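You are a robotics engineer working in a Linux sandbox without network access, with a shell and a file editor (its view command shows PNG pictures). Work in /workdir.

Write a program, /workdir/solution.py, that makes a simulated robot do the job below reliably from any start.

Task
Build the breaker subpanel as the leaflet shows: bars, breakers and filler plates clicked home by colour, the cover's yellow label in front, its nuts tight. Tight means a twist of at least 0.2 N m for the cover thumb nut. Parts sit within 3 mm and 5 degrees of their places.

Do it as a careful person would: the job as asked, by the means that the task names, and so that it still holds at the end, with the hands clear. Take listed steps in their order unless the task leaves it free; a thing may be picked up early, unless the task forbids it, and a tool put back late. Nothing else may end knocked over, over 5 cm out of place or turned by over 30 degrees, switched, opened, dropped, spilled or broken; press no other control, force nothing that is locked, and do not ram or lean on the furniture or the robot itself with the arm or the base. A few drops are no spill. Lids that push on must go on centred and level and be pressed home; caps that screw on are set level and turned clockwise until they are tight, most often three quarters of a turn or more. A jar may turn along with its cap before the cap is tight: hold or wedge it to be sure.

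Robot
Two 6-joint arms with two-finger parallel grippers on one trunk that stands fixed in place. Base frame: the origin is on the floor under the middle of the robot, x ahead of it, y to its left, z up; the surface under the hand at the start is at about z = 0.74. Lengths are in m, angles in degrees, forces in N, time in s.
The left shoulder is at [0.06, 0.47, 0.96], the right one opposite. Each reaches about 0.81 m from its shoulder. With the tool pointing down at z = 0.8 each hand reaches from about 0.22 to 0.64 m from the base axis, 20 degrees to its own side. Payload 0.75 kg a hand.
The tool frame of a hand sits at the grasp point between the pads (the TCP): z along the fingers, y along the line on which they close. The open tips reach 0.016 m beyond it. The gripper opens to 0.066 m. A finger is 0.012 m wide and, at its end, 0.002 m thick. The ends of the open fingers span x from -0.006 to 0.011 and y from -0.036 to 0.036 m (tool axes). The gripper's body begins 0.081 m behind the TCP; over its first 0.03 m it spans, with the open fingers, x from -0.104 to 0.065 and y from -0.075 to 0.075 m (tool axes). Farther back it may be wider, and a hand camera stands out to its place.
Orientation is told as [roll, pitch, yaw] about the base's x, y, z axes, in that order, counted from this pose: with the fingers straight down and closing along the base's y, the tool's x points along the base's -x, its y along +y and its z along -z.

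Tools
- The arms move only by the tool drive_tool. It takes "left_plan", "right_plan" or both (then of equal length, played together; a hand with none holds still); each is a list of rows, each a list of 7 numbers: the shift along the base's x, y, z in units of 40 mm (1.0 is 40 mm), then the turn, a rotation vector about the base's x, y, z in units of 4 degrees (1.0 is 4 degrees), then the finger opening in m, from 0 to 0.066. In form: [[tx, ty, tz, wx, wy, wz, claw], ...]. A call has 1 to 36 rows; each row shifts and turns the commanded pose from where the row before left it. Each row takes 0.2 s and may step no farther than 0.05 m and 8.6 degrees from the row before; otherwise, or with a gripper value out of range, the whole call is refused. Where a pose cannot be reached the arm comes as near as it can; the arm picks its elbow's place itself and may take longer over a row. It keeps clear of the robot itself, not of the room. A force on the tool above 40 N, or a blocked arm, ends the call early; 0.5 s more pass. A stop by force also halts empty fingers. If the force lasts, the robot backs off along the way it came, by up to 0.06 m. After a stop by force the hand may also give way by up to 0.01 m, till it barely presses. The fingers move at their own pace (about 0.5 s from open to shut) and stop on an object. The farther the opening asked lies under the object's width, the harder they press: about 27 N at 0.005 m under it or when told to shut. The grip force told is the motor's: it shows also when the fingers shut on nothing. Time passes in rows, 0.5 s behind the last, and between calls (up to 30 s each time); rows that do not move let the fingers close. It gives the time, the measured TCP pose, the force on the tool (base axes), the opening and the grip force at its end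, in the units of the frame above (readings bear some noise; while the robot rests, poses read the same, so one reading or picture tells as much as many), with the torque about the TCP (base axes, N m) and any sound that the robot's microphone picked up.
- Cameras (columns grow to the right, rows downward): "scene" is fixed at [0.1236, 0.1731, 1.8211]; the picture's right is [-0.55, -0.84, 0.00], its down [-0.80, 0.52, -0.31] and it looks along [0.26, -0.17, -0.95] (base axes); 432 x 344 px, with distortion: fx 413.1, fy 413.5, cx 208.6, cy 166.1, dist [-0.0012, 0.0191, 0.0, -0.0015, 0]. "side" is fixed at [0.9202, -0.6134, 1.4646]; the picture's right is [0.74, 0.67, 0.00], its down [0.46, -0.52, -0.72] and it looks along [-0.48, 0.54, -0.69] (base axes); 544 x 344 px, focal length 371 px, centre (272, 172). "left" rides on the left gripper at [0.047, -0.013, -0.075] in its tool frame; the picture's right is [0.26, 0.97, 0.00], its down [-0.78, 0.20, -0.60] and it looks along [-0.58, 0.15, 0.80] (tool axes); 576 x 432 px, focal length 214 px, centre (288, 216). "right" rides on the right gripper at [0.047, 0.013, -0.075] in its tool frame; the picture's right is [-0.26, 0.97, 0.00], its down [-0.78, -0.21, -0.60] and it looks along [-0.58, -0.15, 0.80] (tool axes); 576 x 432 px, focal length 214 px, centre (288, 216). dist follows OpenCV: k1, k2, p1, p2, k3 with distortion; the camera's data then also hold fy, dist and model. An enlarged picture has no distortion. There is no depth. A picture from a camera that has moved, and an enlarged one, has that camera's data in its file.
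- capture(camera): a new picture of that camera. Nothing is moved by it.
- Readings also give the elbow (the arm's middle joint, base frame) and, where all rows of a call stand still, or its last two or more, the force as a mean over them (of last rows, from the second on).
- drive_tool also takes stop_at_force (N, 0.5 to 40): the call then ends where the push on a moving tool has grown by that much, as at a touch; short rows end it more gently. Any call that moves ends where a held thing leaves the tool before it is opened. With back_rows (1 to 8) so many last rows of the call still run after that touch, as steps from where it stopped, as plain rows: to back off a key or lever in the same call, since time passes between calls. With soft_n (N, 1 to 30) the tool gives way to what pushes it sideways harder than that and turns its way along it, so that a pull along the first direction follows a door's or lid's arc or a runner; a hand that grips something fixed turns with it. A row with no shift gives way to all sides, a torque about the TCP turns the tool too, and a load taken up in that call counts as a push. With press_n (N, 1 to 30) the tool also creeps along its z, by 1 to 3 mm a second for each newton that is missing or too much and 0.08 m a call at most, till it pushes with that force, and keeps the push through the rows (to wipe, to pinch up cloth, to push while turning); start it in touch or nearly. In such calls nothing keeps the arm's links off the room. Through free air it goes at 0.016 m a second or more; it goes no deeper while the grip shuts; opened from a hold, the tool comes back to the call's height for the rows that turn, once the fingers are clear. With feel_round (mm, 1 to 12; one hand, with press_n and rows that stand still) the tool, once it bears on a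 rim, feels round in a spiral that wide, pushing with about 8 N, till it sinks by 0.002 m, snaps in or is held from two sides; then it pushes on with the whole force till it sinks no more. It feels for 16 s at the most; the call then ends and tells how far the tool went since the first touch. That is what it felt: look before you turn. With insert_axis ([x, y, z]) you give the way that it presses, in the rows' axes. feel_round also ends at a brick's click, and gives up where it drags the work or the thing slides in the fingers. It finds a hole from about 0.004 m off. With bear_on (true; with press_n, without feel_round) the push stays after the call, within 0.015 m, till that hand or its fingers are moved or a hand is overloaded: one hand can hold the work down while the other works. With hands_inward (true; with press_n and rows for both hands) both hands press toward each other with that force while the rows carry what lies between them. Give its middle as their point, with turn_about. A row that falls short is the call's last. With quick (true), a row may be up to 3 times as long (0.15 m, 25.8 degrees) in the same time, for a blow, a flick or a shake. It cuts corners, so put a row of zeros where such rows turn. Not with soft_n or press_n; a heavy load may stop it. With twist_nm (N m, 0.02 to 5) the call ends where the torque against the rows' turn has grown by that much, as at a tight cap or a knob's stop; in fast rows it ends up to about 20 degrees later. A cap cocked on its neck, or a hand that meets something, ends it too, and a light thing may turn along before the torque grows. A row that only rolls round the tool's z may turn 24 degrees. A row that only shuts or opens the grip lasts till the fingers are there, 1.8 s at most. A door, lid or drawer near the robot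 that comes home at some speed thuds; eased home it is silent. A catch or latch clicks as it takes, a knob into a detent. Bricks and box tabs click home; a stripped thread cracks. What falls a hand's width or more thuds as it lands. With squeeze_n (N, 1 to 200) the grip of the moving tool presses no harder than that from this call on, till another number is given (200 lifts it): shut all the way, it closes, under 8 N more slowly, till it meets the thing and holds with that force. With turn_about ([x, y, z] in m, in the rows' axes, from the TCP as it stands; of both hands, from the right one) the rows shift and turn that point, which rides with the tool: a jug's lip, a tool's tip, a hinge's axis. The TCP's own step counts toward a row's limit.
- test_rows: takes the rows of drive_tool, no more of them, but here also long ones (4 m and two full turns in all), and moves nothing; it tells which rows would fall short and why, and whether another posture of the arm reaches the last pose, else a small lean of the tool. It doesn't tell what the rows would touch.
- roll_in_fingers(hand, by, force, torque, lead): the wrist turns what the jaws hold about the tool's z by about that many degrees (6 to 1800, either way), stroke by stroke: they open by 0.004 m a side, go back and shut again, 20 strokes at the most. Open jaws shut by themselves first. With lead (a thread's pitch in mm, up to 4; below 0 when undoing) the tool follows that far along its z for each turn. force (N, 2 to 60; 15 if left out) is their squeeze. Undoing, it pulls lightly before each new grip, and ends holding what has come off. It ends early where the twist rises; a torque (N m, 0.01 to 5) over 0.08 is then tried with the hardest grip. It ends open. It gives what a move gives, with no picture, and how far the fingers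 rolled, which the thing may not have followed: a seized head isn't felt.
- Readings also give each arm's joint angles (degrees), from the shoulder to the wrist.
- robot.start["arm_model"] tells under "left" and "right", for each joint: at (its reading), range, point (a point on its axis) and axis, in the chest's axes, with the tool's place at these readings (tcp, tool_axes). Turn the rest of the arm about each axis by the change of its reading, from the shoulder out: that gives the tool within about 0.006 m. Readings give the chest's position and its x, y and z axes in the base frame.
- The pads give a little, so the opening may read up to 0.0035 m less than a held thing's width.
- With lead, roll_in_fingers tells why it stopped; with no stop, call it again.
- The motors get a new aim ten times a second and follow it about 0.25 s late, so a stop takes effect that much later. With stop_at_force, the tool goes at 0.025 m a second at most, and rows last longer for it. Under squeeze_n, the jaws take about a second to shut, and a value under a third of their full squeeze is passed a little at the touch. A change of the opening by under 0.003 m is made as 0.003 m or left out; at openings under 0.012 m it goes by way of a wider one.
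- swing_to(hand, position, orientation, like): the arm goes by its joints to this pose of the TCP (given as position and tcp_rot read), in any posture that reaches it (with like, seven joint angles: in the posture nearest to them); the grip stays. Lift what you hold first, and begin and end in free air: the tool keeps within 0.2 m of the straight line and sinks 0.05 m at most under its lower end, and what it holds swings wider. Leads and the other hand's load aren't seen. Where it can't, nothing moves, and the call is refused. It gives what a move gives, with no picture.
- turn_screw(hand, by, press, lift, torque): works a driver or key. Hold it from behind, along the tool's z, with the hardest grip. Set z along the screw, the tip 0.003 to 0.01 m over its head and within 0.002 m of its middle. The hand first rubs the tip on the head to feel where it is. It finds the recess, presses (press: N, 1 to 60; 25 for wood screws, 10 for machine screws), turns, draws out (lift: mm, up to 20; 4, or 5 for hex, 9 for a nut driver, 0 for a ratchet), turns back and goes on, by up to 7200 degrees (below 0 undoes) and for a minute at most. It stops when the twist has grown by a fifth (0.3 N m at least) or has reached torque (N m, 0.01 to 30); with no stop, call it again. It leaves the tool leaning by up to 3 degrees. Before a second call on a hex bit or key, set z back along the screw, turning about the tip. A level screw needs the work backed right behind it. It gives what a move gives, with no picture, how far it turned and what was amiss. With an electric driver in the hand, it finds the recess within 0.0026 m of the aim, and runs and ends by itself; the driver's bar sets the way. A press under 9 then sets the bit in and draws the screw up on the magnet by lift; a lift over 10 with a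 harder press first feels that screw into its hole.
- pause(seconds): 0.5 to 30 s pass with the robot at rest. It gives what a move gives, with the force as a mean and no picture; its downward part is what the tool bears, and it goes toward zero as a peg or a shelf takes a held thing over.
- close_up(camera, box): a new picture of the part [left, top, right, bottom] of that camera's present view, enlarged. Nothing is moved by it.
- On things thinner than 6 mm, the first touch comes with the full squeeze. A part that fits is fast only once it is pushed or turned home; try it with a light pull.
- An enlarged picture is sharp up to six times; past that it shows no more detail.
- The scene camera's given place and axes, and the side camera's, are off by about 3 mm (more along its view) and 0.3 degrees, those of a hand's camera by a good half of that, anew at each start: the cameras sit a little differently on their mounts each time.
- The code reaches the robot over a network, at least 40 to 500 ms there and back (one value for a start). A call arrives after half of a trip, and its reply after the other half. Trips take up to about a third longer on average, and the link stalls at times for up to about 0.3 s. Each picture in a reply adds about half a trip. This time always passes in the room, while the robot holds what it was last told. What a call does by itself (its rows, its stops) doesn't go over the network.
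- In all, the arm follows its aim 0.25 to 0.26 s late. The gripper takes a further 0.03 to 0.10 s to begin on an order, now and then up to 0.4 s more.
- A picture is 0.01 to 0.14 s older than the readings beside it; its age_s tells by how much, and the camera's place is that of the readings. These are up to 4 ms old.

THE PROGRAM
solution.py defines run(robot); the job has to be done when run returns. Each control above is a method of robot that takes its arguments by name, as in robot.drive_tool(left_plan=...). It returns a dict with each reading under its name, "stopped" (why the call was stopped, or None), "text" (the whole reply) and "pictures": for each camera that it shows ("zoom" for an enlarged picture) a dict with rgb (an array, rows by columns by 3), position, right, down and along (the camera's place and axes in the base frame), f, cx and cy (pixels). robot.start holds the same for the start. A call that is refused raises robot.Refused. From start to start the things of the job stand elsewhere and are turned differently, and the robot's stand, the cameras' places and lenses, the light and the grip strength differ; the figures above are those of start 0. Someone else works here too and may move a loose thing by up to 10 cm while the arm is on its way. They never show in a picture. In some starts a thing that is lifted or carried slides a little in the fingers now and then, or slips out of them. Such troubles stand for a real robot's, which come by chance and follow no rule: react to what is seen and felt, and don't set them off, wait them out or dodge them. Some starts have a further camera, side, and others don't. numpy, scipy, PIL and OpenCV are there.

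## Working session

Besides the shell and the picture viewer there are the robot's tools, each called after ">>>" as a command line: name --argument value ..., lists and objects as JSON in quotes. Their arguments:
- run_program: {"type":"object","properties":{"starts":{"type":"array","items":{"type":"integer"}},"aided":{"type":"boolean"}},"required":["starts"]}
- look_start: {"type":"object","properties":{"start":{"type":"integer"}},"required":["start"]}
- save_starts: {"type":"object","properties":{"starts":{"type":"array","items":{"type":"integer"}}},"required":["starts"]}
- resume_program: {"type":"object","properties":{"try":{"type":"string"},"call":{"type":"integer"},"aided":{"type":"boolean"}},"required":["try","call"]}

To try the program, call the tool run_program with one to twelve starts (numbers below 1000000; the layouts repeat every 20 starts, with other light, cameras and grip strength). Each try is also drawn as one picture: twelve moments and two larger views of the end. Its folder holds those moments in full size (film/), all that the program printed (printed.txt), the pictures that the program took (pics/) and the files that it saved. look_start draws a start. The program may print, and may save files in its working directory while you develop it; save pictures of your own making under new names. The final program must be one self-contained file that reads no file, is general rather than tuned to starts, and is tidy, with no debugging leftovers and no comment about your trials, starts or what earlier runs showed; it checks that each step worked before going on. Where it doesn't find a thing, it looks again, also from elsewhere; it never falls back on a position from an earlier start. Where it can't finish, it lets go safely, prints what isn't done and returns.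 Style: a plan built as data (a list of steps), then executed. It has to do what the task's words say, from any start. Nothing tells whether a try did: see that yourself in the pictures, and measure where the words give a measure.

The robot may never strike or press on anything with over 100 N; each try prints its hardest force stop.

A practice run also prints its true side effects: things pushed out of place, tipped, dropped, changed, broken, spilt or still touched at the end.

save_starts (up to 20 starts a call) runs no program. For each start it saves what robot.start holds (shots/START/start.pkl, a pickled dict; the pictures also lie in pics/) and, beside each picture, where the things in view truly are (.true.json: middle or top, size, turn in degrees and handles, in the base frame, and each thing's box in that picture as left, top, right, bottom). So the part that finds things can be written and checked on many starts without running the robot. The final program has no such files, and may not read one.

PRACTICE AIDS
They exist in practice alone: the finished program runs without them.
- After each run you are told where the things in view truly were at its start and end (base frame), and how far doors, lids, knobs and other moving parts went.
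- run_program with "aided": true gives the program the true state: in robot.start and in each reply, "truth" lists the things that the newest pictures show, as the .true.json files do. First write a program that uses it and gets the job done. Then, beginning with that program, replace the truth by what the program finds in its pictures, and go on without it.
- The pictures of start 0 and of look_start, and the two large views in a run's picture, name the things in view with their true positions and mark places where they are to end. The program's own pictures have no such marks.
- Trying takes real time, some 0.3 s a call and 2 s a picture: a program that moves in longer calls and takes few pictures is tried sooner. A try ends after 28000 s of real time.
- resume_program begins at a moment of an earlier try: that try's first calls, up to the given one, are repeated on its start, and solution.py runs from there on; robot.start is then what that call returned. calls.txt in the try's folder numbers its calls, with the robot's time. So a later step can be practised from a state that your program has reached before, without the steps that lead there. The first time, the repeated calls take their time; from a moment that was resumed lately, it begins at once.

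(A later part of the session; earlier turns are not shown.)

>>> run_program --starts '[121,122,123,125,126,128,129,131,134,135,137,138]' --aided true

```text
start 121: the program ran to its end; ended at 1625 s after 1027 calls; force stops 0; side effects: none; picture: runs/026_start121/film.png
truly, at the start (base frame, m): panel cover middle [0.585, -0.315, 0.773], turned -90.0 degrees; twenty amp breaker middle [0.548, 0.25, 0.786], turned -90.0 degrees; twenty amp breaker middle [0.66, 0.31, 0.786], turned -90.0 degrees; thirty amp breaker middle [0.436, 0.37, 0.786], turned -90.0 degrees; fifteen amp breaker middle [0.66, 0.19, 0.786], turned -90.0 degrees; fifteen amp breaker middle [0.66, 0.37, 0.786], turned -90.0 degrees; twenty amp breaker middle [0.429, 0.308, 0.764], turned 19.0 degrees; fifteen amp breaker middle [0.548, 0.31, 0.786], turned -90.0 degrees; thirty amp breaker middle [0.66, 0.25, 0.786], turned -90.0 degrees; twenty amp breaker middle [0.548, 0.37, 0.786], turned -90.0 degrees; fifteen amp breaker middle [0.548, 0.19, 0.786], turned -90.0 degrees; main breaker middle [0.436, 0.232, 0.786], turned -90.0 degrees; neutral bar middle [0.437, 0.1, 0.758], turned 27.0 degrees; ground bar middle [0.42, -0.04, 0.76], turned 0.0 degrees; cover thumb nut middle [0.417, -0.155, 0.759], turned -90.0 degrees; cover thumb nut middle [0.417, -0.213, 0.759], turned -90.0 degrees
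truly, at the end (base frame, m): panel cover middle [0.585, -0.315, 0.773], turned -90.0 degrees; twenty amp breaker middle [0.632, 0.031, 0.799], turned -89.0 degrees; twenty amp breaker middle [0.547, 0.057, 0.799], turned -90.0 degrees; thirty amp breaker middle [0.546, 0.005, 0.799], turned 91.0 degrees; fifteen amp breaker middle [0.546, -0.048, 0.799], turned 90.0 degrees; fifteen amp breaker middle [0.546, 0.031, 0.799], turned -90.0 degrees; twenty amp breaker middle [0.546, -0.021, 0.799], turned -89.0 degrees; fifteen amp breaker middle [0.547, 0.083, 0.799], turned -90.0 degrees; thirty amp breaker middle [0.632, -0.022, 0.799], turned 89.0 degrees; twenty amp breaker middle [0.632, 0.005, 0.799], turned -91.0 degrees; fifteen amp breaker middle [0.632, -0.048, 0.799], turned 89.0 degrees; main breaker middle [0.633, 0.07, 0.799], turned -90.0 degrees; neutral bar middle [0.59, 0.126, 0.786], turned -89.0 degrees; ground bar middle [0.589, -0.116, 0.786], turned -91.0 degrees; cover thumb nut middle [0.417, -0.155, 0.759], turned -90.0 degrees; cover thumb nut middle [0.417, -0.213, 0.759], turned -90.0 degrees
white bar: it has slipped out; looking again
green bar: it has slipped out; looking again
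red breaker: it has slipped out; looking again
green breaker: it has slipped out; looking again
green breaker: it has slipped out; looking again
blue breaker: it has slipped out; looking again
blue breaker: it has slipped out; looking again
blue breaker: it has slipped out; looking again
blue breaker: the fingers do not get to it; looking again
red breaker: it has slipped out; looking again
blue breaker: it has slipped out; looking again
blue breaker: it has slipped out; looking again
green breaker: it has slipped out; looking again
red breaker: it has slipped out; looking again
red breaker: it has slipped out; looking again
red breaker: the fingers do not get to it; looking again
blue breaker: it has slipped out; looking again
steel cover: no hand gets to it; looking again
steel cover: no hand gets to it; looking again
steel cover: no hand gets to it; looking again
steel cover: no hand gets to it; looking again
steel cover: no hand gets to it; looking again
steel cover: no hand gets to it; looking again
Not done ('lay', 'cover', 'steel')

start 122: the program ran to its end; ended at 855 s after 581 calls; force stops 0; side effects: sp breaker2 on the floor; picture: runs/026_start122/film.png
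truly, at the start (base frame, m): panel cover middle [0.535, -0.265, 0.773], turned -90.0 degrees; twenty amp breaker middle [0.498, 0.3, 0.786], turned -90.0 degrees; twenty amp breaker middle [0.61, 0.36, 0.786], turned -90.0 degrees; thirty amp breaker middle [0.386, 0.42, 0.786], turned -90.0 degrees; fifteen amp breaker middle [0.61, 0.24, 0.786], turned -90.0 degrees; fifteen amp breaker middle [0.61, 0.42, 0.786], turned -90.0 degrees; twenty amp breaker middle [0.386, 0.36, 0.786], turned -90.0 degrees; fifteen amp breaker middle [0.498, 0.36, 0.786], turned -90.0 degrees; thirty amp breaker middle [0.592, 0.288, 0.764], turned 33.0 degrees; twenty amp breaker middle [0.498, 0.42, 0.786], turned -90.0 degrees; fifteen amp breaker middle [0.498, 0.24, 0.786], turned -90.0 degrees; main breaker middle [0.399, 0.267, 0.778], turned 13.0 degrees; neutral bar middle [0.37, 0.155, 0.76], turned 0.0 degrees; ground bar middle [0.37, 0.01, 0.76], turned 0.0 degrees; cover thumb nut middle [0.367, -0.105, 0.759], turned -90.0 degrees; cover thumb nut middle [0.363, -0.151, 0.759], turned -59.0 degrees
truly, at the end (base frame, m): panel cover middle [0.535, -0.265, 0.773], turned -90.0 degrees; twenty amp breaker middle [0.497, 0.029, 0.799], turned -89.0 degrees; twenty amp breaker middle [0.583, 0.081, 0.799], turned -89.0 degrees; thirty amp breaker middle [0.583, 0.029, 0.799], turned 91.0 degrees; fifteen amp breaker middle [0.498, -0.02, 0.786], turned 90.0 degrees; fifteen amp breaker middle [0.497, 0.134, 0.799], turned -90.0 degrees; twenty amp breaker middle [0.583, 0.055, 0.799], turned 90.0 degrees; fifteen amp breaker middle [0.497, 0.081, 0.799], turned -89.0 degrees; thirty amp breaker middle [0.067, 0.729, 0.035], turned -164.0 degrees; twenty amp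 breaker middle [0.497, 0.107, 0.799], turned -90.0 degrees; fifteen amp breaker middle [0.583, 0.003, 0.799], turned -90.0 degrees; main breaker middle [0.583, 0.12, 0.799], turned -90.0 degrees; neutral bar middle [0.54, 0.176, 0.786], turned 90.0 degrees; ground bar middle [0.54, -0.066, 0.786], turned -90.0 degrees; cover thumb nut middle [0.367, -0.105, 0.759], turned -90.0 degrees; cover thumb nut middle [0.363, -0.151, 0.759], turned -59.0 degrees
yellow main: it has slipped out; looking again
red breaker: it has slipped out; looking again
green breaker: it has slipped out; looking again
green breaker: no hand gets to it; looking again
green breaker: no hand gets to it; looking again
green breaker: no hand gets to it; looking again
green breaker: no hand gets to it; looking again
green breaker: no hand gets to it; looking again
green breaker: no hand gets to it; looking again
Not done ('click', 'breaker', 'green')
blue breaker: it has slipped out; looking again
blue breaker: no hand gets to it; looking again
blue breaker: no hand gets to it; looking again
blue breaker: no hand gets to it; looking again
blue breaker: no hand gets to it; looking again
blue breaker: no hand gets to it; looking again
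blue breaker: no hand gets to it; looking again
Not done ('click', 'breaker', 'blue')

start 123: the program ran to its end; ended at 1003 s after 668 calls; force stops 0; side effects: none; picture: runs/026_start123/film.png
truly, at the start (base frame, m): panel cover middle [0.535, -0.315, 0.773], turned -90.0 degrees; twenty amp breaker middle [0.498, 0.25, 0.786], turned -90.0 degrees; twenty amp breaker middle [0.61, 0.31, 0.786], turned -90.0 degrees; thirty amp breaker middle [0.386, 0.37, 0.786], turned -90.0 degrees; fifteen amp breaker middle [0.61, 0.19, 0.786], turned -90.0 degrees; fifteen amp breaker middle [0.61, 0.37, 0.786], turned -90.0 degrees; twenty amp breaker middle [0.386, 0.31, 0.786], turned -90.0 degrees; fifteen amp breaker middle [0.498, 0.31, 0.786], turned -90.0 degrees; thirty amp breaker middle [0.61, 0.25, 0.786], turned -90.0 degrees; twenty amp breaker middle [0.498, 0.37, 0.786], turned -90.0 degrees; fifteen amp breaker middle [0.498, 0.19, 0.786], turned -90.0 degrees; main breaker middle [0.386, 0.232, 0.786], turned -90.0 degrees; neutral bar middle [0.37, 0.105, 0.76], turned 0.0 degrees; ground bar middle [0.37, -0.04, 0.76], turned 0.0 degrees; cover thumb nut middle [0.367, -0.155, 0.759], turned -90.0 degrees; cover thumb nut middle [0.367, -0.213, 0.759], turned -90.0 degrees
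truly, at the end (base frame, m): panel cover middle [0.535, -0.315, 0.773], turned -90.0 degrees; twenty amp breaker middle [0.583, 0.005, 0.799], turned -89.0 degrees; twenty amp breaker middle [0.497, 0.057, 0.799], turned -90.0 degrees; thirty amp breaker middle [0.497, 0.005, 0.799], turned 91.0 degrees; fifteen amp breaker middle [0.497, -0.047, 0.799], turned -89.0 degrees; fifteen amp breaker middle [0.497, 0.084, 0.799], turned -90.0 degrees; twenty amp breaker middle [0.583, 0.031, 0.799], turned 90.0 degrees; fifteen amp breaker middle [0.497, 0.031, 0.799], turned 91.0 degrees; thirty amp breaker middle [0.583, -0.021, 0.799], turned -90.0 degrees; twenty amp breaker middle [0.497, -0.021, 0.799], turned 89.0 degrees; fifteen amp breaker middle [0.583, -0.047, 0.799], turned -90.0 degrees; main breaker middle [0.583, 0.071, 0.799], turned 90.0 degrees; neutral bar middle [0.54, 0.126, 0.786], turned 90.0 degrees; ground bar middle [0.492, -0.091, 0.775], turned 112.0 degrees; cover thumb nut middle [0.367, -0.155, 0.759], turned -90.0 degrees; cover thumb nut middle [0.367, -0.213, 0.759], turned -90.0 degrees
white bar: it has slipped out; looking again
green bar: it has slipped out; looking again
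green bar: no hand gets to it; looking again
green bar: no hand gets to it; looking again
green bar: no hand gets to it; looking again
green bar: no hand gets to it; looking again
green bar: no hand gets to it; looking again
green bar: no hand gets to it; looking again
Not done ('click', 'bar', 'green')
red breaker: it has slipped out; looking again
red breaker: it has slipped out; looking again
green breaker: it has slipped out; looking again
green breaker: it has slipped out; looking again
blue breaker: it has slipped out; looking again
blue breaker: it has slipped out; looking again
blue breaker: it has slipped out; looking again

start 125: the program ran to its end; ended at 1947 s after 1191 calls; force stops 0; side effects: none; picture: runs/026_start125/film.png
truly, at the start (base frame, m): panel cover middle [0.535, -0.365, 0.773], turned -90.0 degrees; twenty amp breaker middle [0.498, 0.2, 0.786], turned -90.0 degrees; twenty amp breaker middle [0.61, 0.26, 0.786], turned -90.0 degrees; thirty amp breaker middle [0.368, 0.329, 0.764], turned 78.0 degrees; fifteen amp breaker middle [0.61, 0.14, 0.786], turned -90.0 degrees; fifteen amp breaker middle [0.61, 0.32, 0.786], turned -90.0 degrees; twenty amp breaker middle [0.386, 0.26, 0.786], turned -90.0 degrees; fifteen amp breaker middle [0.498, 0.26, 0.786], turned -90.0 degrees; thirty amp breaker middle [0.61, 0.2, 0.786], turned -90.0 degrees; twenty amp breaker middle [0.498, 0.32, 0.786], turned -90.0 degrees; fifteen amp breaker middle [0.498, 0.14, 0.786], turned -90.0 degrees; main breaker middle [0.37, 0.191, 0.778], turned 38.0 degrees; neutral bar middle [0.354, 0.054, 0.758], turned 145.0 degrees; ground bar middle [0.385, -0.081, 0.758], turned 29.0 degrees; cover thumb nut middle [0.367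, -0.205, 0.759], turned -90.0 degrees; cover thumb nut middle [0.367, -0.263, 0.759], turned -90.0 degrees
truly, at the end (base frame, m): panel cover middle [0.539, -0.044, 0.815], turned -90.0 degrees; twenty amp breaker middle [0.581, -0.017, 0.799], turned -89.0 degrees; twenty amp breaker middle [0.495, 0.008, 0.799], turned -90.0 degrees; thirty amp breaker middle [0.495, -0.044, 0.799], turned -89.0 degrees; fifteen amp breaker middle [0.495, -0.018, 0.799], turned -89.0 degrees; fifteen amp breaker middle [0.495, 0.034, 0.799], turned -89.0 degrees; twenty amp breaker middle [0.581, -0.043, 0.799], turned 90.0 degrees; fifteen amp breaker middle [0.496, -0.097, 0.799], turned -90.0 degrees; thirty amp breaker middle [0.582, -0.07, 0.799], turned 90.0 degrees; twenty amp breaker middle [0.496, -0.07, 0.799], turned 91.0 degrees; fifteen amp breaker middle [0.582, -0.096, 0.799], turned 90.0 degrees; main breaker middle [0.581, 0.022, 0.799], turned 92.0 degrees; ground bar middle [0.539, -0.165, 0.786], turned 90.0 degrees; cover thumb nut middle [0.448, 0.089, 0.815], turned 179.0 degrees; cover thumb nut middle [0.628, -0.177, 0.821], turned -2.0 degrees; cover thumb nut middle [0.626, 0.091, 0.821], turned -18.0 degrees
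white bar: it has slipped out; looking again
yellow main: it has slipped out; looking again
green breaker: the fingers have missed it; looking again
blue breaker: it has slipped out; looking again
blue breaker: it has slipped out; looking again
red breaker: it has slipped out; looking again
green breaker: it has slipped out; looking again
blue breaker: it has slipped out; looking again
blue breaker: it has slipped out; looking again
steel cover: it has slipped out; looking again
steel cover: it has slipped out; looking again
silver nut: it has slipped out; looking again
silver nut: it has slipped out; looking again
silver nut: it has slipped out; looking again
silver nut: it is not where it was; looking again

start 126: the program ran to its end; ended at 1152 s after 662 calls; force stops 2, the hardest at 43 N; side effects: sp breaker2 on the floor; picture: runs/026_start126/film.png
truly, at the start (base frame, m): panel cover middle [0.485, -0.315, 0.773], turned -90.0 degrees; twenty amp breaker middle [0.448, 0.25, 0.786], turned -90.0 degrees; twenty amp breaker middle [0.56, 0.31, 0.786], turned -90.0 degrees; thirty amp breaker middle [0.336, 0.37, 0.786], turned -90.0 degrees; fifteen amp breaker middle [0.56, 0.19, 0.786], turned -90.0 degrees; fifteen amp breaker middle [0.556, 0.381, 0.764], turned 75.0 degrees; twenty amp breaker middle [0.336, 0.31, 0.786], turned -90.0 degrees; fifteen amp breaker middle [0.448, 0.31, 0.786], turned -90.0 degrees; thirty amp breaker middle [0.56, 0.25, 0.786], turned -90.0 degrees; twenty amp breaker middle [0.448, 0.37, 0.786], turned -90.0 degrees; fifteen amp breaker middle [0.448, 0.19, 0.786], turned -90.0 degrees; main breaker middle [0.336, 0.232, 0.786], turned -90.0 degrees; neutral bar middle [0.32, 0.105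, 0.76], turned 0.0 degrees; ground bar middle [0.317, -0.016, 0.758], turned 84.0 degrees; cover thumb nut middle [0.303, -0.142, 0.759], turned -8.0 degrees; cover thumb nut middle [0.3, -0.208, 0.759], turned -99.0 degrees
truly, at the end (base frame, m): panel cover middle [0.485, -0.315, 0.773], turned -90.0 degrees; twenty amp breaker middle [0.448, 0.25, 0.786], turned -90.0 degrees; twenty amp breaker middle [0.534, 0.03, 0.799], turned -90.0 degrees; thirty amp breaker middle [0.534, -0.022, 0.799], turned 91.0 degrees; fifteen amp breaker middle [0.434, -0.012, 0.786], turned 0.0 degrees; fifteen amp breaker middle [0.556, 0.381, 0.764], turned 46.0 degrees; twenty amp breaker middle [0.534, 0.004, 0.799], turned 91.0 degrees; fifteen amp breaker middle [0.447, 0.083, 0.799], turned -90.0 degrees; thirty amp breaker middle [0.297, -0.52, 0.012], turned -123.0 degrees; twenty amp breaker middle [0.448, 0.056, 0.799], turned -90.0 degrees; fifteen amp breaker middle [0.534, -0.048, 0.799], turned 89.0 degrees; main breaker middle [0.534, 0.07, 0.799], turned 90.0 degrees; neutral bar middle [0.49, 0.125, 0.786], turned 90.0 degrees; ground bar middle [0.491, -0.117, 0.786], turned 90.0 degrees; cover thumb nut middle [0.303, -0.142, 0.759], turned -8.0 degrees; cover thumb nut middle [0.3, -0.208, 0.759], turned -99.0 degrees
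red breaker: it has slipped out; looking again
red breaker: it has slipped out; looking again
blue breaker: it has slipped out; looking again
blue breaker: it has slipped out; looking again
red breaker: it has slipped out; looking again
blue breaker: it has slipped out; looking again
blue breaker: no hand gets to it; looking again
blue breaker: no hand gets to it; looking again
blue breaker: no hand gets to it; looking again
blue breaker: no hand gets to it; looking again
blue breaker: no hand gets to it; looking again
blue breaker: no hand gets to it; looking again
Not done ('click', 'breaker', 'blue')
green breaker: it does not go in; looking again
green breaker: it has slipped out; looking again
Not done ('click', 'breaker', 'green')

start 128: the program ran to its end; ended at 975 s after 598 calls; force stops 0; side effects: none; picture: runs/026_start128/film.png
truly, at the start (base frame, m): panel cover middle [0.485, -0.215, 0.773], turned -90.0 degrees; twenty amp breaker middle [0.448, 0.35, 0.786], turned -90.0 degrees; twenty amp breaker middle [0.56, 0.41, 0.786], turned -90.0 degrees; thirty amp breaker middle [0.336, 0.47, 0.786], turned -90.0 degrees; fifteen amp breaker middle [0.56, 0.29, 0.786], turned -90.0 degrees; fifteen amp breaker middle [0.56, 0.47, 0.786], turned -90.0 degrees; twenty amp breaker middle [0.336, 0.41, 0.786], turned -90.0 degrees; fifteen amp breaker middle [0.448, 0.41, 0.786], turned -90.0 degrees; thirty amp breaker middle [0.548, 0.35, 0.764], turned 38.0 degrees; twenty amp breaker middle [0.448, 0.47, 0.786], turned -90.0 degrees; fifteen amp breaker middle [0.448, 0.29, 0.786], turned -90.0 degrees; main breaker middle [0.336, 0.332, 0.786], turned -90.0 degrees; neutral bar middle [0.32, 0.205, 0.76], turned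 0.0 degrees; ground bar middle [0.32, 0.06, 0.76], turned 0.0 degrees; cover thumb nut middle [0.317, -0.055, 0.759], turned -90.0 degrees; cover thumb nut middle [0.3, -0.107, 0.759], turned 140.0 degrees
truly, at the end (base frame, m): panel cover middle [0.485, -0.215, 0.773], turned -90.0 degrees; twenty amp breaker middle [0.447, 0.157, 0.799], turned -90.0 degrees; twenty amp breaker middle [0.639, 0.321, 0.76], turned -180.0 degrees; thirty amp breaker middle [0.533, 0.078, 0.799], turned 90.0 degrees; fifteen amp breaker middle [0.533, 0.052, 0.799], turned -90.0 degrees; fifteen amp breaker middle [0.447, 0.052, 0.799], turned 89.0 degrees; twenty amp breaker middle [0.533, 0.105, 0.799], turned 90.0 degrees; fifteen amp breaker middle [0.448, 0.183, 0.799], turned -90.0 degrees; thirty amp breaker middle [0.447, 0.105, 0.799], turned -90.0 degrees; twenty amp breaker middle [0.533, 0.131, 0.799], turned -90.0 degrees; fifteen amp breaker middle [0.447, 0.131, 0.799], turned -90.0 degrees; main breaker middle [0.534, 0.17, 0.799], turned -90.0 degrees; neutral bar middle [0.491, 0.226, 0.786], turned 90.0 degrees; ground bar middle [0.49, -0.016, 0.786], turned -90.0 degrees; cover thumb nut middle [0.317, -0.055, 0.759], turned -90.0 degrees; cover thumb nut middle [0.3, -0.107, 0.759], turned 140.0 degrees
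yellow main: it has slipped out; looking again
red breaker: it has slipped out; looking again
red breaker: it has slipped out; looking again
blue breaker: it has slipped out; looking again
red breaker: it has slipped out; looking again
green breaker: it has slipped out; looking again
green breaker: the fingers do not get to it; looking again
red breaker: no hand gets to it; looking again
red breaker: no hand gets to it; looking again
red breaker: no hand gets to it; looking again
red breaker: no hand gets to it; looking again
red breaker: no hand gets to it; looking again
red breaker: no hand gets to it; looking again
Not done ('click', 'breaker', 'red')

start 129: the program ran to its end; ended at 1833 s after 1070 calls; force stops 0; side effects: sp nut1 on the floor; picture: runs/026_start129/film.png
truly, at the start (base frame, m): panel cover middle [0.485, -0.365, 0.773], turned -90.0 degrees; twenty amp breaker middle [0.448, 0.2, 0.786], turned -90.0 degrees; twenty amp breaker middle [0.56, 0.26, 0.786], turned -90.0 degrees; thirty amp breaker middle [0.336, 0.32, 0.786], turned -90.0 degrees; fifteen amp breaker middle [0.56, 0.14, 0.786], turned -90.0 degrees; fifteen amp breaker middle [0.56, 0.32, 0.786], turned -90.0 degrees; twenty amp breaker middle [0.336, 0.26, 0.786], turned -90.0 degrees; fifteen amp breaker middle [0.448, 0.26, 0.786], turned -90.0 degrees; thirty amp breaker middle [0.56, 0.2, 0.786], turned -90.0 degrees; twenty amp breaker middle [0.442, 0.331, 0.764], turned 33.0 degrees; fifteen amp breaker middle [0.448, 0.14, 0.786], turned -90.0 degrees; main breaker middle [0.357, 0.174, 0.778], turned 13.0 degrees; neutral bar middle [0.32, 0.055, 0.76], turned 0.0 degrees; ground bar middle [0.32, -0.09, 0.76], turned 0.0 degrees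; cover thumb nut middle [0.317, -0.205, 0.759], turned -90.0 degrees; cover thumb nut middle [0.317, -0.263, 0.759], turned -90.0 degrees
truly, at the end (base frame, m): panel cover middle [0.489, -0.045, 0.815], turned -90.0 degrees; twenty amp breaker middle [0.534, -0.045, 0.799], turned 89.0 degrees; twenty amp breaker middle [0.448, 0.008, 0.799], turned -89.0 degrees; thirty amp breaker middle [0.448, -0.045, 0.799], turned 90.0 degrees; fifteen amp breaker middle [0.448, -0.018, 0.799], turned -90.0 degrees; fifteen amp breaker middle [0.448, 0.034, 0.799], turned -89.0 degrees; twenty amp breaker middle [0.534, -0.019, 0.799], turned 90.0 degrees; fifteen amp breaker middle [0.447, -0.097, 0.799], turned 89.0 degrees; thirty amp breaker middle [0.534, -0.071, 0.799], turned 89.0 degrees; twenty amp breaker middle [0.448, -0.071, 0.799], turned -90.0 degrees; fifteen amp breaker middle [0.533, -0.097, 0.799], turned 89.0 degrees; main breaker middle [0.534, 0.021, 0.799], turned 90.0 degrees; cover thumb nut middle [0.401, -0.179, 0.821], turned -120.0 degrees; cover thumb nut middle [0.402, 0.089, 0.815], turned -156.0 degrees; cover thumb nut middle [0.579, -0.179, 0.821], turned -155.0 degrees; filler plate middle [0.446, -0.124, 0.818], turned -90.0 degrees
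green bar: it has slipped out; looking again
green breaker: it has slipped out; looking again
green breaker: it has slipped out; looking again
blue breaker: it has slipped out; looking again
blue breaker: it has slipped out; looking again
blue breaker: it has slipped out; looking again
red breaker: it has slipped out; looking again
blue breaker: it has slipped out; looking again
silver nut: it is not where it was; looking again
silver nut: it has slipped out; looking again
silver nut: it has slipped out; looking again
silver nut: it has slipped out; looking again
silver nut: it has slipped out; looking again
Not done ('start', 'nut', 'silver')

start 131: the program ran to its end; ended at 1696 s after 866 calls; force stops 0; side effects: sp breaker2 on the floor; picture: runs/026_start131/film.png
truly, at the start (base frame, m): panel cover middle [0.535, -0.315, 0.773], turned -90.0 degrees; twenty amp breaker middle [0.498, 0.25, 0.786], turned -90.0 degrees; twenty amp breaker middle [0.61, 0.31, 0.786], turned -90.0 degrees; thirty amp breaker middle [0.386, 0.37, 0.786], turned -90.0 degrees; fifteen amp breaker middle [0.61, 0.19, 0.786], turned -90.0 degrees; fifteen amp breaker middle [0.61, 0.37, 0.786], turned -90.0 degrees; twenty amp breaker middle [0.386, 0.31, 0.786], turned -90.0 degrees; fifteen amp breaker middle [0.498, 0.31, 0.786], turned -90.0 degrees; thirty amp breaker middle [0.61, 0.25, 0.786], turned -90.0 degrees; twenty amp breaker middle [0.498, 0.37, 0.786], turned -90.0 degrees; fifteen amp breaker middle [0.498, 0.19, 0.786], turned -90.0 degrees; main breaker middle [0.386, 0.232, 0.786], turned -90.0 degrees; neutral bar middle [0.37, 0.105, 0.76], turned 0.0 degrees; ground bar middle [0.37, -0.04, 0.76], turned 0.0 degrees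; cover thumb nut middle [0.367, -0.155, 0.759], turned -90.0 degrees; cover thumb nut middle [0.365, -0.201, 0.759], turned 10.0 degrees
truly, at the end (base frame, m): panel cover middle [0.535, -0.315, 0.773], turned -90.0 degrees; twenty amp breaker middle [0.583, 0.005, 0.799], turned -90.0 degrees; twenty amp breaker middle [0.497, -0.022, 0.799], turned -89.0 degrees; thirty amp breaker middle [0.583, -0.022, 0.799], turned -91.0 degrees; fifteen amp breaker middle [0.497, -0.048, 0.799], turned 90.0 degrees; fifteen amp breaker middle [0.497, 0.031, 0.799], turned -90.0 degrees; twenty amp breaker middle [0.583, 0.031, 0.799], turned 91.0 degrees; fifteen amp breaker middle [0.498, 0.083, 0.799], turned 90.0 degrees; twenty amp breaker middle [0.498, 0.057, 0.799], turned 90.0 degrees; fifteen amp breaker middle [0.583, -0.048, 0.799], turned 89.0 degrees; main breaker middle [0.584, 0.07, 0.799], turned -89.0 degrees; neutral bar middle [0.541, 0.126, 0.786], turned 90.0 degrees; ground bar middle [0.54, -0.116, 0.786], turned -90.0 degrees; cover thumb nut middle [0.368, -0.158, 0.759], turned -88.0 degrees; cover thumb nut middle [0.364, -0.212, 0.759], turned 26.0 degrees; cover thumb nut middle [0.367, -0.271, 0.759], turned -90.0 degrees
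green bar: it has slipped out; looking again
yellow main: it has slipped out; looking again
yellow main: it has slipped out; looking again
green breaker: it has slipped out; looking again
green breaker: it has slipped out; looking again
blue breaker: it has slipped out; looking again
blue breaker: it has slipped out; looking again
blue breaker: it has slipped out; looking again
green breaker: the fingers have missed it; looking again
green breaker: the fingers have missed it; looking again
green breaker: it has slipped out; looking again
green breaker: it has slipped out; looking again
green breaker: no hand gets to it; looking again
green breaker: no hand gets to it; looking again
green breaker: no hand gets to it; looking again
green breaker: no hand gets to it; looking again
green breaker: no hand gets to it; looking again
green breaker: no hand gets to it; looking again
Not done ('click', 'breaker', 'green')
red breaker: it has slipped out; looking again
red breaker: it has slipped out; looking again
blue breaker: it has slipped out; looking again

start 134: the program ran to its end; ended at 2252 s after 1218 calls; force stops 2, the hardest at 40 N; side effects: none; picture: runs/026_start134/film.png
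truly, at the start (base frame, m): panel cover middle [0.485, -0.365, 0.773], turned -90.0 degrees; twenty amp breaker middle [0.448, 0.2, 0.786], turned -90.0 degrees; twenty amp breaker middle [0.557, 0.252, 0.764], turned 33.0 degrees; thirty amp breaker middle [0.336, 0.32, 0.786], turned -90.0 degrees; fifteen amp breaker middle [0.56, 0.14, 0.786], turned -90.0 degrees; fifteen amp breaker middle [0.56, 0.32, 0.786], turned -90.0 degrees; twenty amp breaker middle [0.336, 0.26, 0.786], turned -90.0 degrees; fifteen amp breaker middle [0.448, 0.26, 0.786], turned -90.0 degrees; thirty amp breaker middle [0.56, 0.2, 0.786], turned -90.0 degrees; twenty amp breaker middle [0.448, 0.32, 0.786], turned -90.0 degrees; fifteen amp breaker middle [0.448, 0.14, 0.786], turned -90.0 degrees; main breaker middle [0.332, 0.189, 0.778], turned 13.0 degrees; neutral bar middle [0.32, 0.055, 0.76], turned 0.0 degrees; ground bar middle [0.32, -0.09, 0.76], turned 0.0 degrees; cover thumb nut middle [0.317, -0.205, 0.759], turned -90.0 degrees; cover thumb nut middle [0.317, -0.263, 0.759], turned -90.0 degrees
truly, at the end (base frame, m): panel cover middle [0.486, -0.047, 0.815], turned -91.0 degrees; twenty amp breaker middle [0.529, -0.047, 0.799], turned 88.0 degrees; twenty amp breaker middle [0.442, -0.072, 0.799], turned -91.0 degrees; thirty amp breaker middle [0.443, -0.046, 0.799], turned 90.0 degrees; fifteen amp breaker middle [0.443, -0.019, 0.799], turned -91.0 degrees; fifteen amp breaker middle [0.444, 0.033, 0.799], turned -90.0 degrees; twenty amp breaker middle [0.529, -0.021, 0.799], turned 90.0 degrees; fifteen amp breaker middle [0.442, -0.098, 0.799], turned 89.0 degrees; thirty amp breaker middle [0.528, -0.073, 0.799], turned 89.0 degrees; twenty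 amp breaker middle [0.444, 0.007, 0.799], turned 90.0 degrees; fifteen amp breaker middle [0.528, -0.099, 0.799], turned 89.0 degrees; main breaker middle [0.53, 0.018, 0.799], turned 89.0 degrees; cover thumb nut middle [0.399, 0.089, 0.821], turned -166.0 degrees; cover thumb nut middle [0.422, -0.247, 0.759], turned -120.0 degrees; cover thumb nut middle [0.395, -0.179, 0.821], turned -77.0 degrees; cover thumb nut middle [0.426, -0.245, 0.773], turned -120.0 degrees
yellow main: it has slipped out; looking again
yellow main: it has slipped out; looking again
red breaker: it has slipped out; looking again
blue breaker: it has slipped out; looking again
red breaker: it has slipped out; looking again
red breaker: it has slipped out; looking again
red breaker: it is not where it was; looking again
red breaker: it does not click home; looking again
red breaker: it has slipped out; looking again
silver nut: it has slipped out; looking again
silver nut: it does not sit level on its stud; looking again
silver nut: it does not go in; looking again
silver nut: it has slipped out; looking again
silver nut: it does not stand as it was put; looking again
silver nut: it is not where it was; looking again
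silver nut: it is not where it was; looking again
silver nut: it is not where it was; looking again
silver nut: it is not where it was; looking again
Not done ('start', 'nut', 'silver')
Not done ('start', 'nut', 'silver')

start 135: the program ran to its end; ended at 1733 s after 1041 calls; force stops 0; side effects: none; picture: runs/026_start135/film.png
truly, at the start (base frame, m): panel cover middle [0.535, -0.215, 0.773], turned -90.0 degrees; twenty amp breaker middle [0.498, 0.35, 0.786], turned -90.0 degrees; twenty amp breaker middle [0.61, 0.41, 0.786], turned -90.0 degrees; thirty amp breaker middle [0.386, 0.47, 0.786], turned -90.0 degrees; fifteen amp breaker middle [0.61, 0.29, 0.786], turned -90.0 degrees; fifteen amp breaker middle [0.61, 0.47, 0.786], turned -90.0 degrees; twenty amp breaker middle [0.386, 0.41, 0.786], turned -90.0 degrees; fifteen amp breaker middle [0.498, 0.41, 0.786], turned -90.0 degrees; thirty amp breaker middle [0.61, 0.35, 0.786], turned -90.0 degrees; twenty amp breaker middle [0.498, 0.47, 0.786], turned -90.0 degrees; fifteen amp breaker middle [0.498, 0.29, 0.786], turned -90.0 degrees; main breaker middle [0.386, 0.332, 0.786], turned -90.0 degrees; neutral bar middle [0.354, 0.242, 0.758], turned -170.0 degrees; ground bar middle [0.37, 0.06, 0.76], turned 0.0 degrees; cover thumb nut middle [0.367, -0.055, 0.759], turned -90.0 degrees; cover thumb nut middle [0.367, -0.113, 0.759], turned -90.0 degrees
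truly, at the end (base frame, m): panel cover middle [0.54, 0.105, 0.815], turned -90.0 degrees; twenty amp breaker middle [0.584, 0.105, 0.799], turned 90.0 degrees; twenty amp breaker middle [0.584, 0.131, 0.799], turned -90.0 degrees; thirty amp breaker middle [0.498, 0.105, 0.799], turned 90.0 degrees; fifteen amp breaker middle [0.584, 0.053, 0.799], turned -89.0 degrees; fifteen amp breaker middle [0.498, 0.053, 0.799], turned -90.0 degrees; twenty amp breaker middle [0.498, 0.079, 0.799], turned -90.0 degrees; fifteen amp breaker middle [0.498, 0.184, 0.799], turned -90.0 degrees; thirty amp breaker middle [0.584, 0.079, 0.799], turned -89.0 degrees; twenty amp breaker middle [0.498, 0.158, 0.799], turned -90.0 degrees; fifteen amp breaker middle [0.498, 0.131, 0.799], turned -91.0 degrees; main breaker middle [0.584, 0.171, 0.799], turned 90.0 degrees; cover thumb nut middle [0.452, 0.239, 0.821], turned -90.0 degrees; cover thumb nut middle [0.63, -0.029, 0.821], turned 15.0 degrees; cover thumb nut middle [0.452, -0.029, 0.821], turned -91.0 degrees; cover thumb nut middle [0.63, 0.239, 0.815], turned -28.0 degrees
green bar: it is not where it was; looking again
yellow main: it has slipped out; looking again
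blue breaker: it has slipped out; looking again
blue breaker: it has slipped out; looking again
blue breaker: it has slipped out; looking again
green breaker: it has slipped out; looking again
red breaker: it has slipped out; looking again
blue breaker: it has slipped out; looking again
steel cover: it has slipped out; looking again
silver nut: it has slipped out; looking again
silver nut: it has slipped out; looking again
silver nut: it has slipped out; looking again
silver nut: it has slipped out; looking again
orange filler: it has slipped out; looking again

start 137: the program ran to its end; ended at 1778 s after 1029 calls; force stops 0; side effects: none; picture: runs/026_start137/film.png
truly, at the start (base frame, m): panel cover middle [0.485, -0.365, 0.773], turned -90.0 degrees; twenty amp breaker middle [0.448, 0.2, 0.786], turned -90.0 degrees; twenty amp breaker middle [0.56, 0.26, 0.786], turned -90.0 degrees; thirty amp breaker middle [0.336, 0.32, 0.786], turned -90.0 degrees; fifteen amp breaker middle [0.56, 0.14, 0.786], turned -90.0 degrees; fifteen amp breaker middle [0.56, 0.32, 0.786], turned -90.0 degrees; twenty amp breaker middle [0.336, 0.26, 0.786], turned -90.0 degrees; fifteen amp breaker middle [0.448, 0.26, 0.786], turned -90.0 degrees; thirty amp breaker middle [0.56, 0.2, 0.786], turned -90.0 degrees; twenty amp breaker middle [0.445, 0.314, 0.764], turned 19.0 degrees; fifteen amp breaker middle [0.448, 0.14, 0.786], turned -90.0 degrees; main breaker middle [0.336, 0.182, 0.786], turned -90.0 degrees; neutral bar middle [0.32, 0.055, 0.76], turned 0.0 degrees; ground bar middle [0.32, -0.09, 0.76], turned 0.0 degrees; cover thumb nut middle [0.317, -0.205, 0.759], turned -90.0 degrees; cover thumb nut middle [0.304, -0.262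, 0.759], turned 19.0 degrees
truly, at the end (base frame, m): panel cover middle [0.49, -0.043, 0.815], turned -90.0 degrees; twenty amp breaker middle [0.533, -0.044, 0.799], turned 90.0 degrees; twenty amp breaker middle [0.448, 0.009, 0.799], turned -91.0 degrees; thirty amp breaker middle [0.447, -0.044, 0.799], turned 89.0 degrees; fifteen amp breaker middle [0.447, -0.096, 0.799], turned 90.0 degrees; fifteen amp breaker middle [0.448, -0.018, 0.799], turned -90.0 degrees; twenty amp breaker middle [0.534, -0.018, 0.799], turned 90.0 degrees; fifteen amp breaker middle [0.448, 0.035, 0.799], turned -90.0 degrees; thirty amp breaker middle [0.533, -0.07, 0.799], turned 90.0 degrees; twenty amp breaker middle [0.447, -0.07, 0.799], turned 89.0 degrees; fifteen amp breaker middle [0.533, -0.096, 0.799], turned 90.0 degrees; main breaker middle [0.534, 0.021, 0.799], turned 90.0 degrees; ground bar middle [0.49, -0.165, 0.786], turned -90.0 degrees; cover thumb nut middle [0.401, -0.178, 0.821], turned -91.0 degrees; cover thumb nut middle [0.402, -0.127, 0.815], turned -22.0 degrees; cover thumb nut middle [0.402, 0.09, 0.815], turned 41.0 degrees
white bar: it has slipped out; looking again
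red breaker: it has slipped out; looking again
red breaker: it has slipped out; looking again
blue breaker: it has slipped out; looking again
blue breaker: it has slipped out; looking again
green breaker: it has slipped out; looking again
green breaker: it has slipped out; looking again
green breaker: it has slipped out; looking again
red breaker: it has slipped out; looking again
blue breaker: it has slipped out; looking again
silver nut: it has slipped out; looking again
silver nut: it has slipped out; looking again
Not done ('start', 'nut', 'silver')

start 138: the program ran to its end; ended at 1146 s after 734 calls; force stops 0; side effects: sp breaker0 is still touched; picture: runs/026_start138/film.png
truly, at the start (base frame, m): panel cover middle [0.485, -0.365, 0.773], turned -90.0 degrees; twenty amp breaker middle [0.448, 0.2, 0.786], turned -90.0 degrees; twenty amp breaker middle [0.56, 0.26, 0.786], turned -90.0 degrees; thirty amp breaker middle [0.336, 0.32, 0.786], turned -90.0 degrees; fifteen amp breaker middle [0.56, 0.14, 0.786], turned -90.0 degrees; fifteen amp breaker middle [0.568, 0.307, 0.764], turned 23.0 degrees; twenty amp breaker middle [0.348, 0.271, 0.786], turned -72.0 degrees; fifteen amp breaker middle [0.448, 0.26, 0.786], turned -90.0 degrees; thirty amp breaker middle [0.56, 0.2, 0.786], turned -90.0 degrees; twenty amp breaker middle [0.448, 0.32, 0.786], turned -90.0 degrees; fifteen amp breaker middle [0.448, 0.14, 0.786], turned -90.0 degrees; main breaker middle [0.323, 0.193, 0.778], turned 14.0 degrees; neutral bar middle [0.324, 0.082, 0.758], turned 27.0 degrees; ground bar middle [0.32, -0.09, 0.76], turned 0.0 degrees; cover thumb nut middle [0.334, -0.214, 0.759], turned -3.0 degrees; cover thumb nut middle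 [0.317, -0.263, 0.759], turned -90.0 degrees
truly, at the end (base frame, m): panel cover middle [0.485, -0.365, 0.773], turned -90.0 degrees; twenty amp breaker middle [0.533, -0.045, 0.799], turned 89.0 degrees; twenty amp breaker middle [0.447, 0.008, 0.799], turned -90.0 degrees; thirty amp breaker middle [0.447, -0.045, 0.799], turned 91.0 degrees; fifteen amp breaker middle [0.447, -0.019, 0.799], turned -90.0 degrees; fifteen amp breaker middle [0.219, -0.017, 0.757], turned 101.0 degrees; twenty amp breaker middle [0.447, -0.071, 0.799], turned 90.0 degrees; fifteen amp breaker middle [0.447, 0.034, 0.799], turned -90.0 degrees; thirty amp breaker middle [0.533, -0.071, 0.799], turned 89.0 degrees; twenty amp breaker middle [0.533, -0.019, 0.799], turned 90.0 degrees; fifteen amp breaker middle [0.533, -0.097, 0.799], turned 89.0 degrees; main breaker middle [0.533, 0.021, 0.799], turned 89.0 degrees; neutral bar middle [0.49, 0.076, 0.786], turned 90.0 degrees; ground bar middle [0.49, -0.166, 0.786], turned -90.0 degrees; cover thumb nut middle [0.334, -0.214, 0.759], turned -3.0 degrees; cover thumb nut middle [0.317, -0.263, 0.759], turned -90.0 degrees
green bar: it is not where it was; looking again
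yellow main: it has slipped out; looking again
red breaker: it has slipped out; looking again
green breaker: it has slipped out; looking again
green breaker: it has slipped out; looking again
blue breaker: it has slipped out; looking again
blue breaker: it has slipped out; looking again
blue breaker: it has slipped out; looking again
blue breaker: it has slipped out; looking again
blue breaker: no hand gets to it; looking again
blue breaker: no hand gets to it; looking again
blue breaker: no hand gets to it; looking again
blue breaker: no hand gets to it; looking again
blue breaker: no hand gets to it; looking again
blue breaker: no hand gets to it; looking again
Not done ('click', 'breaker', 'blue')
```

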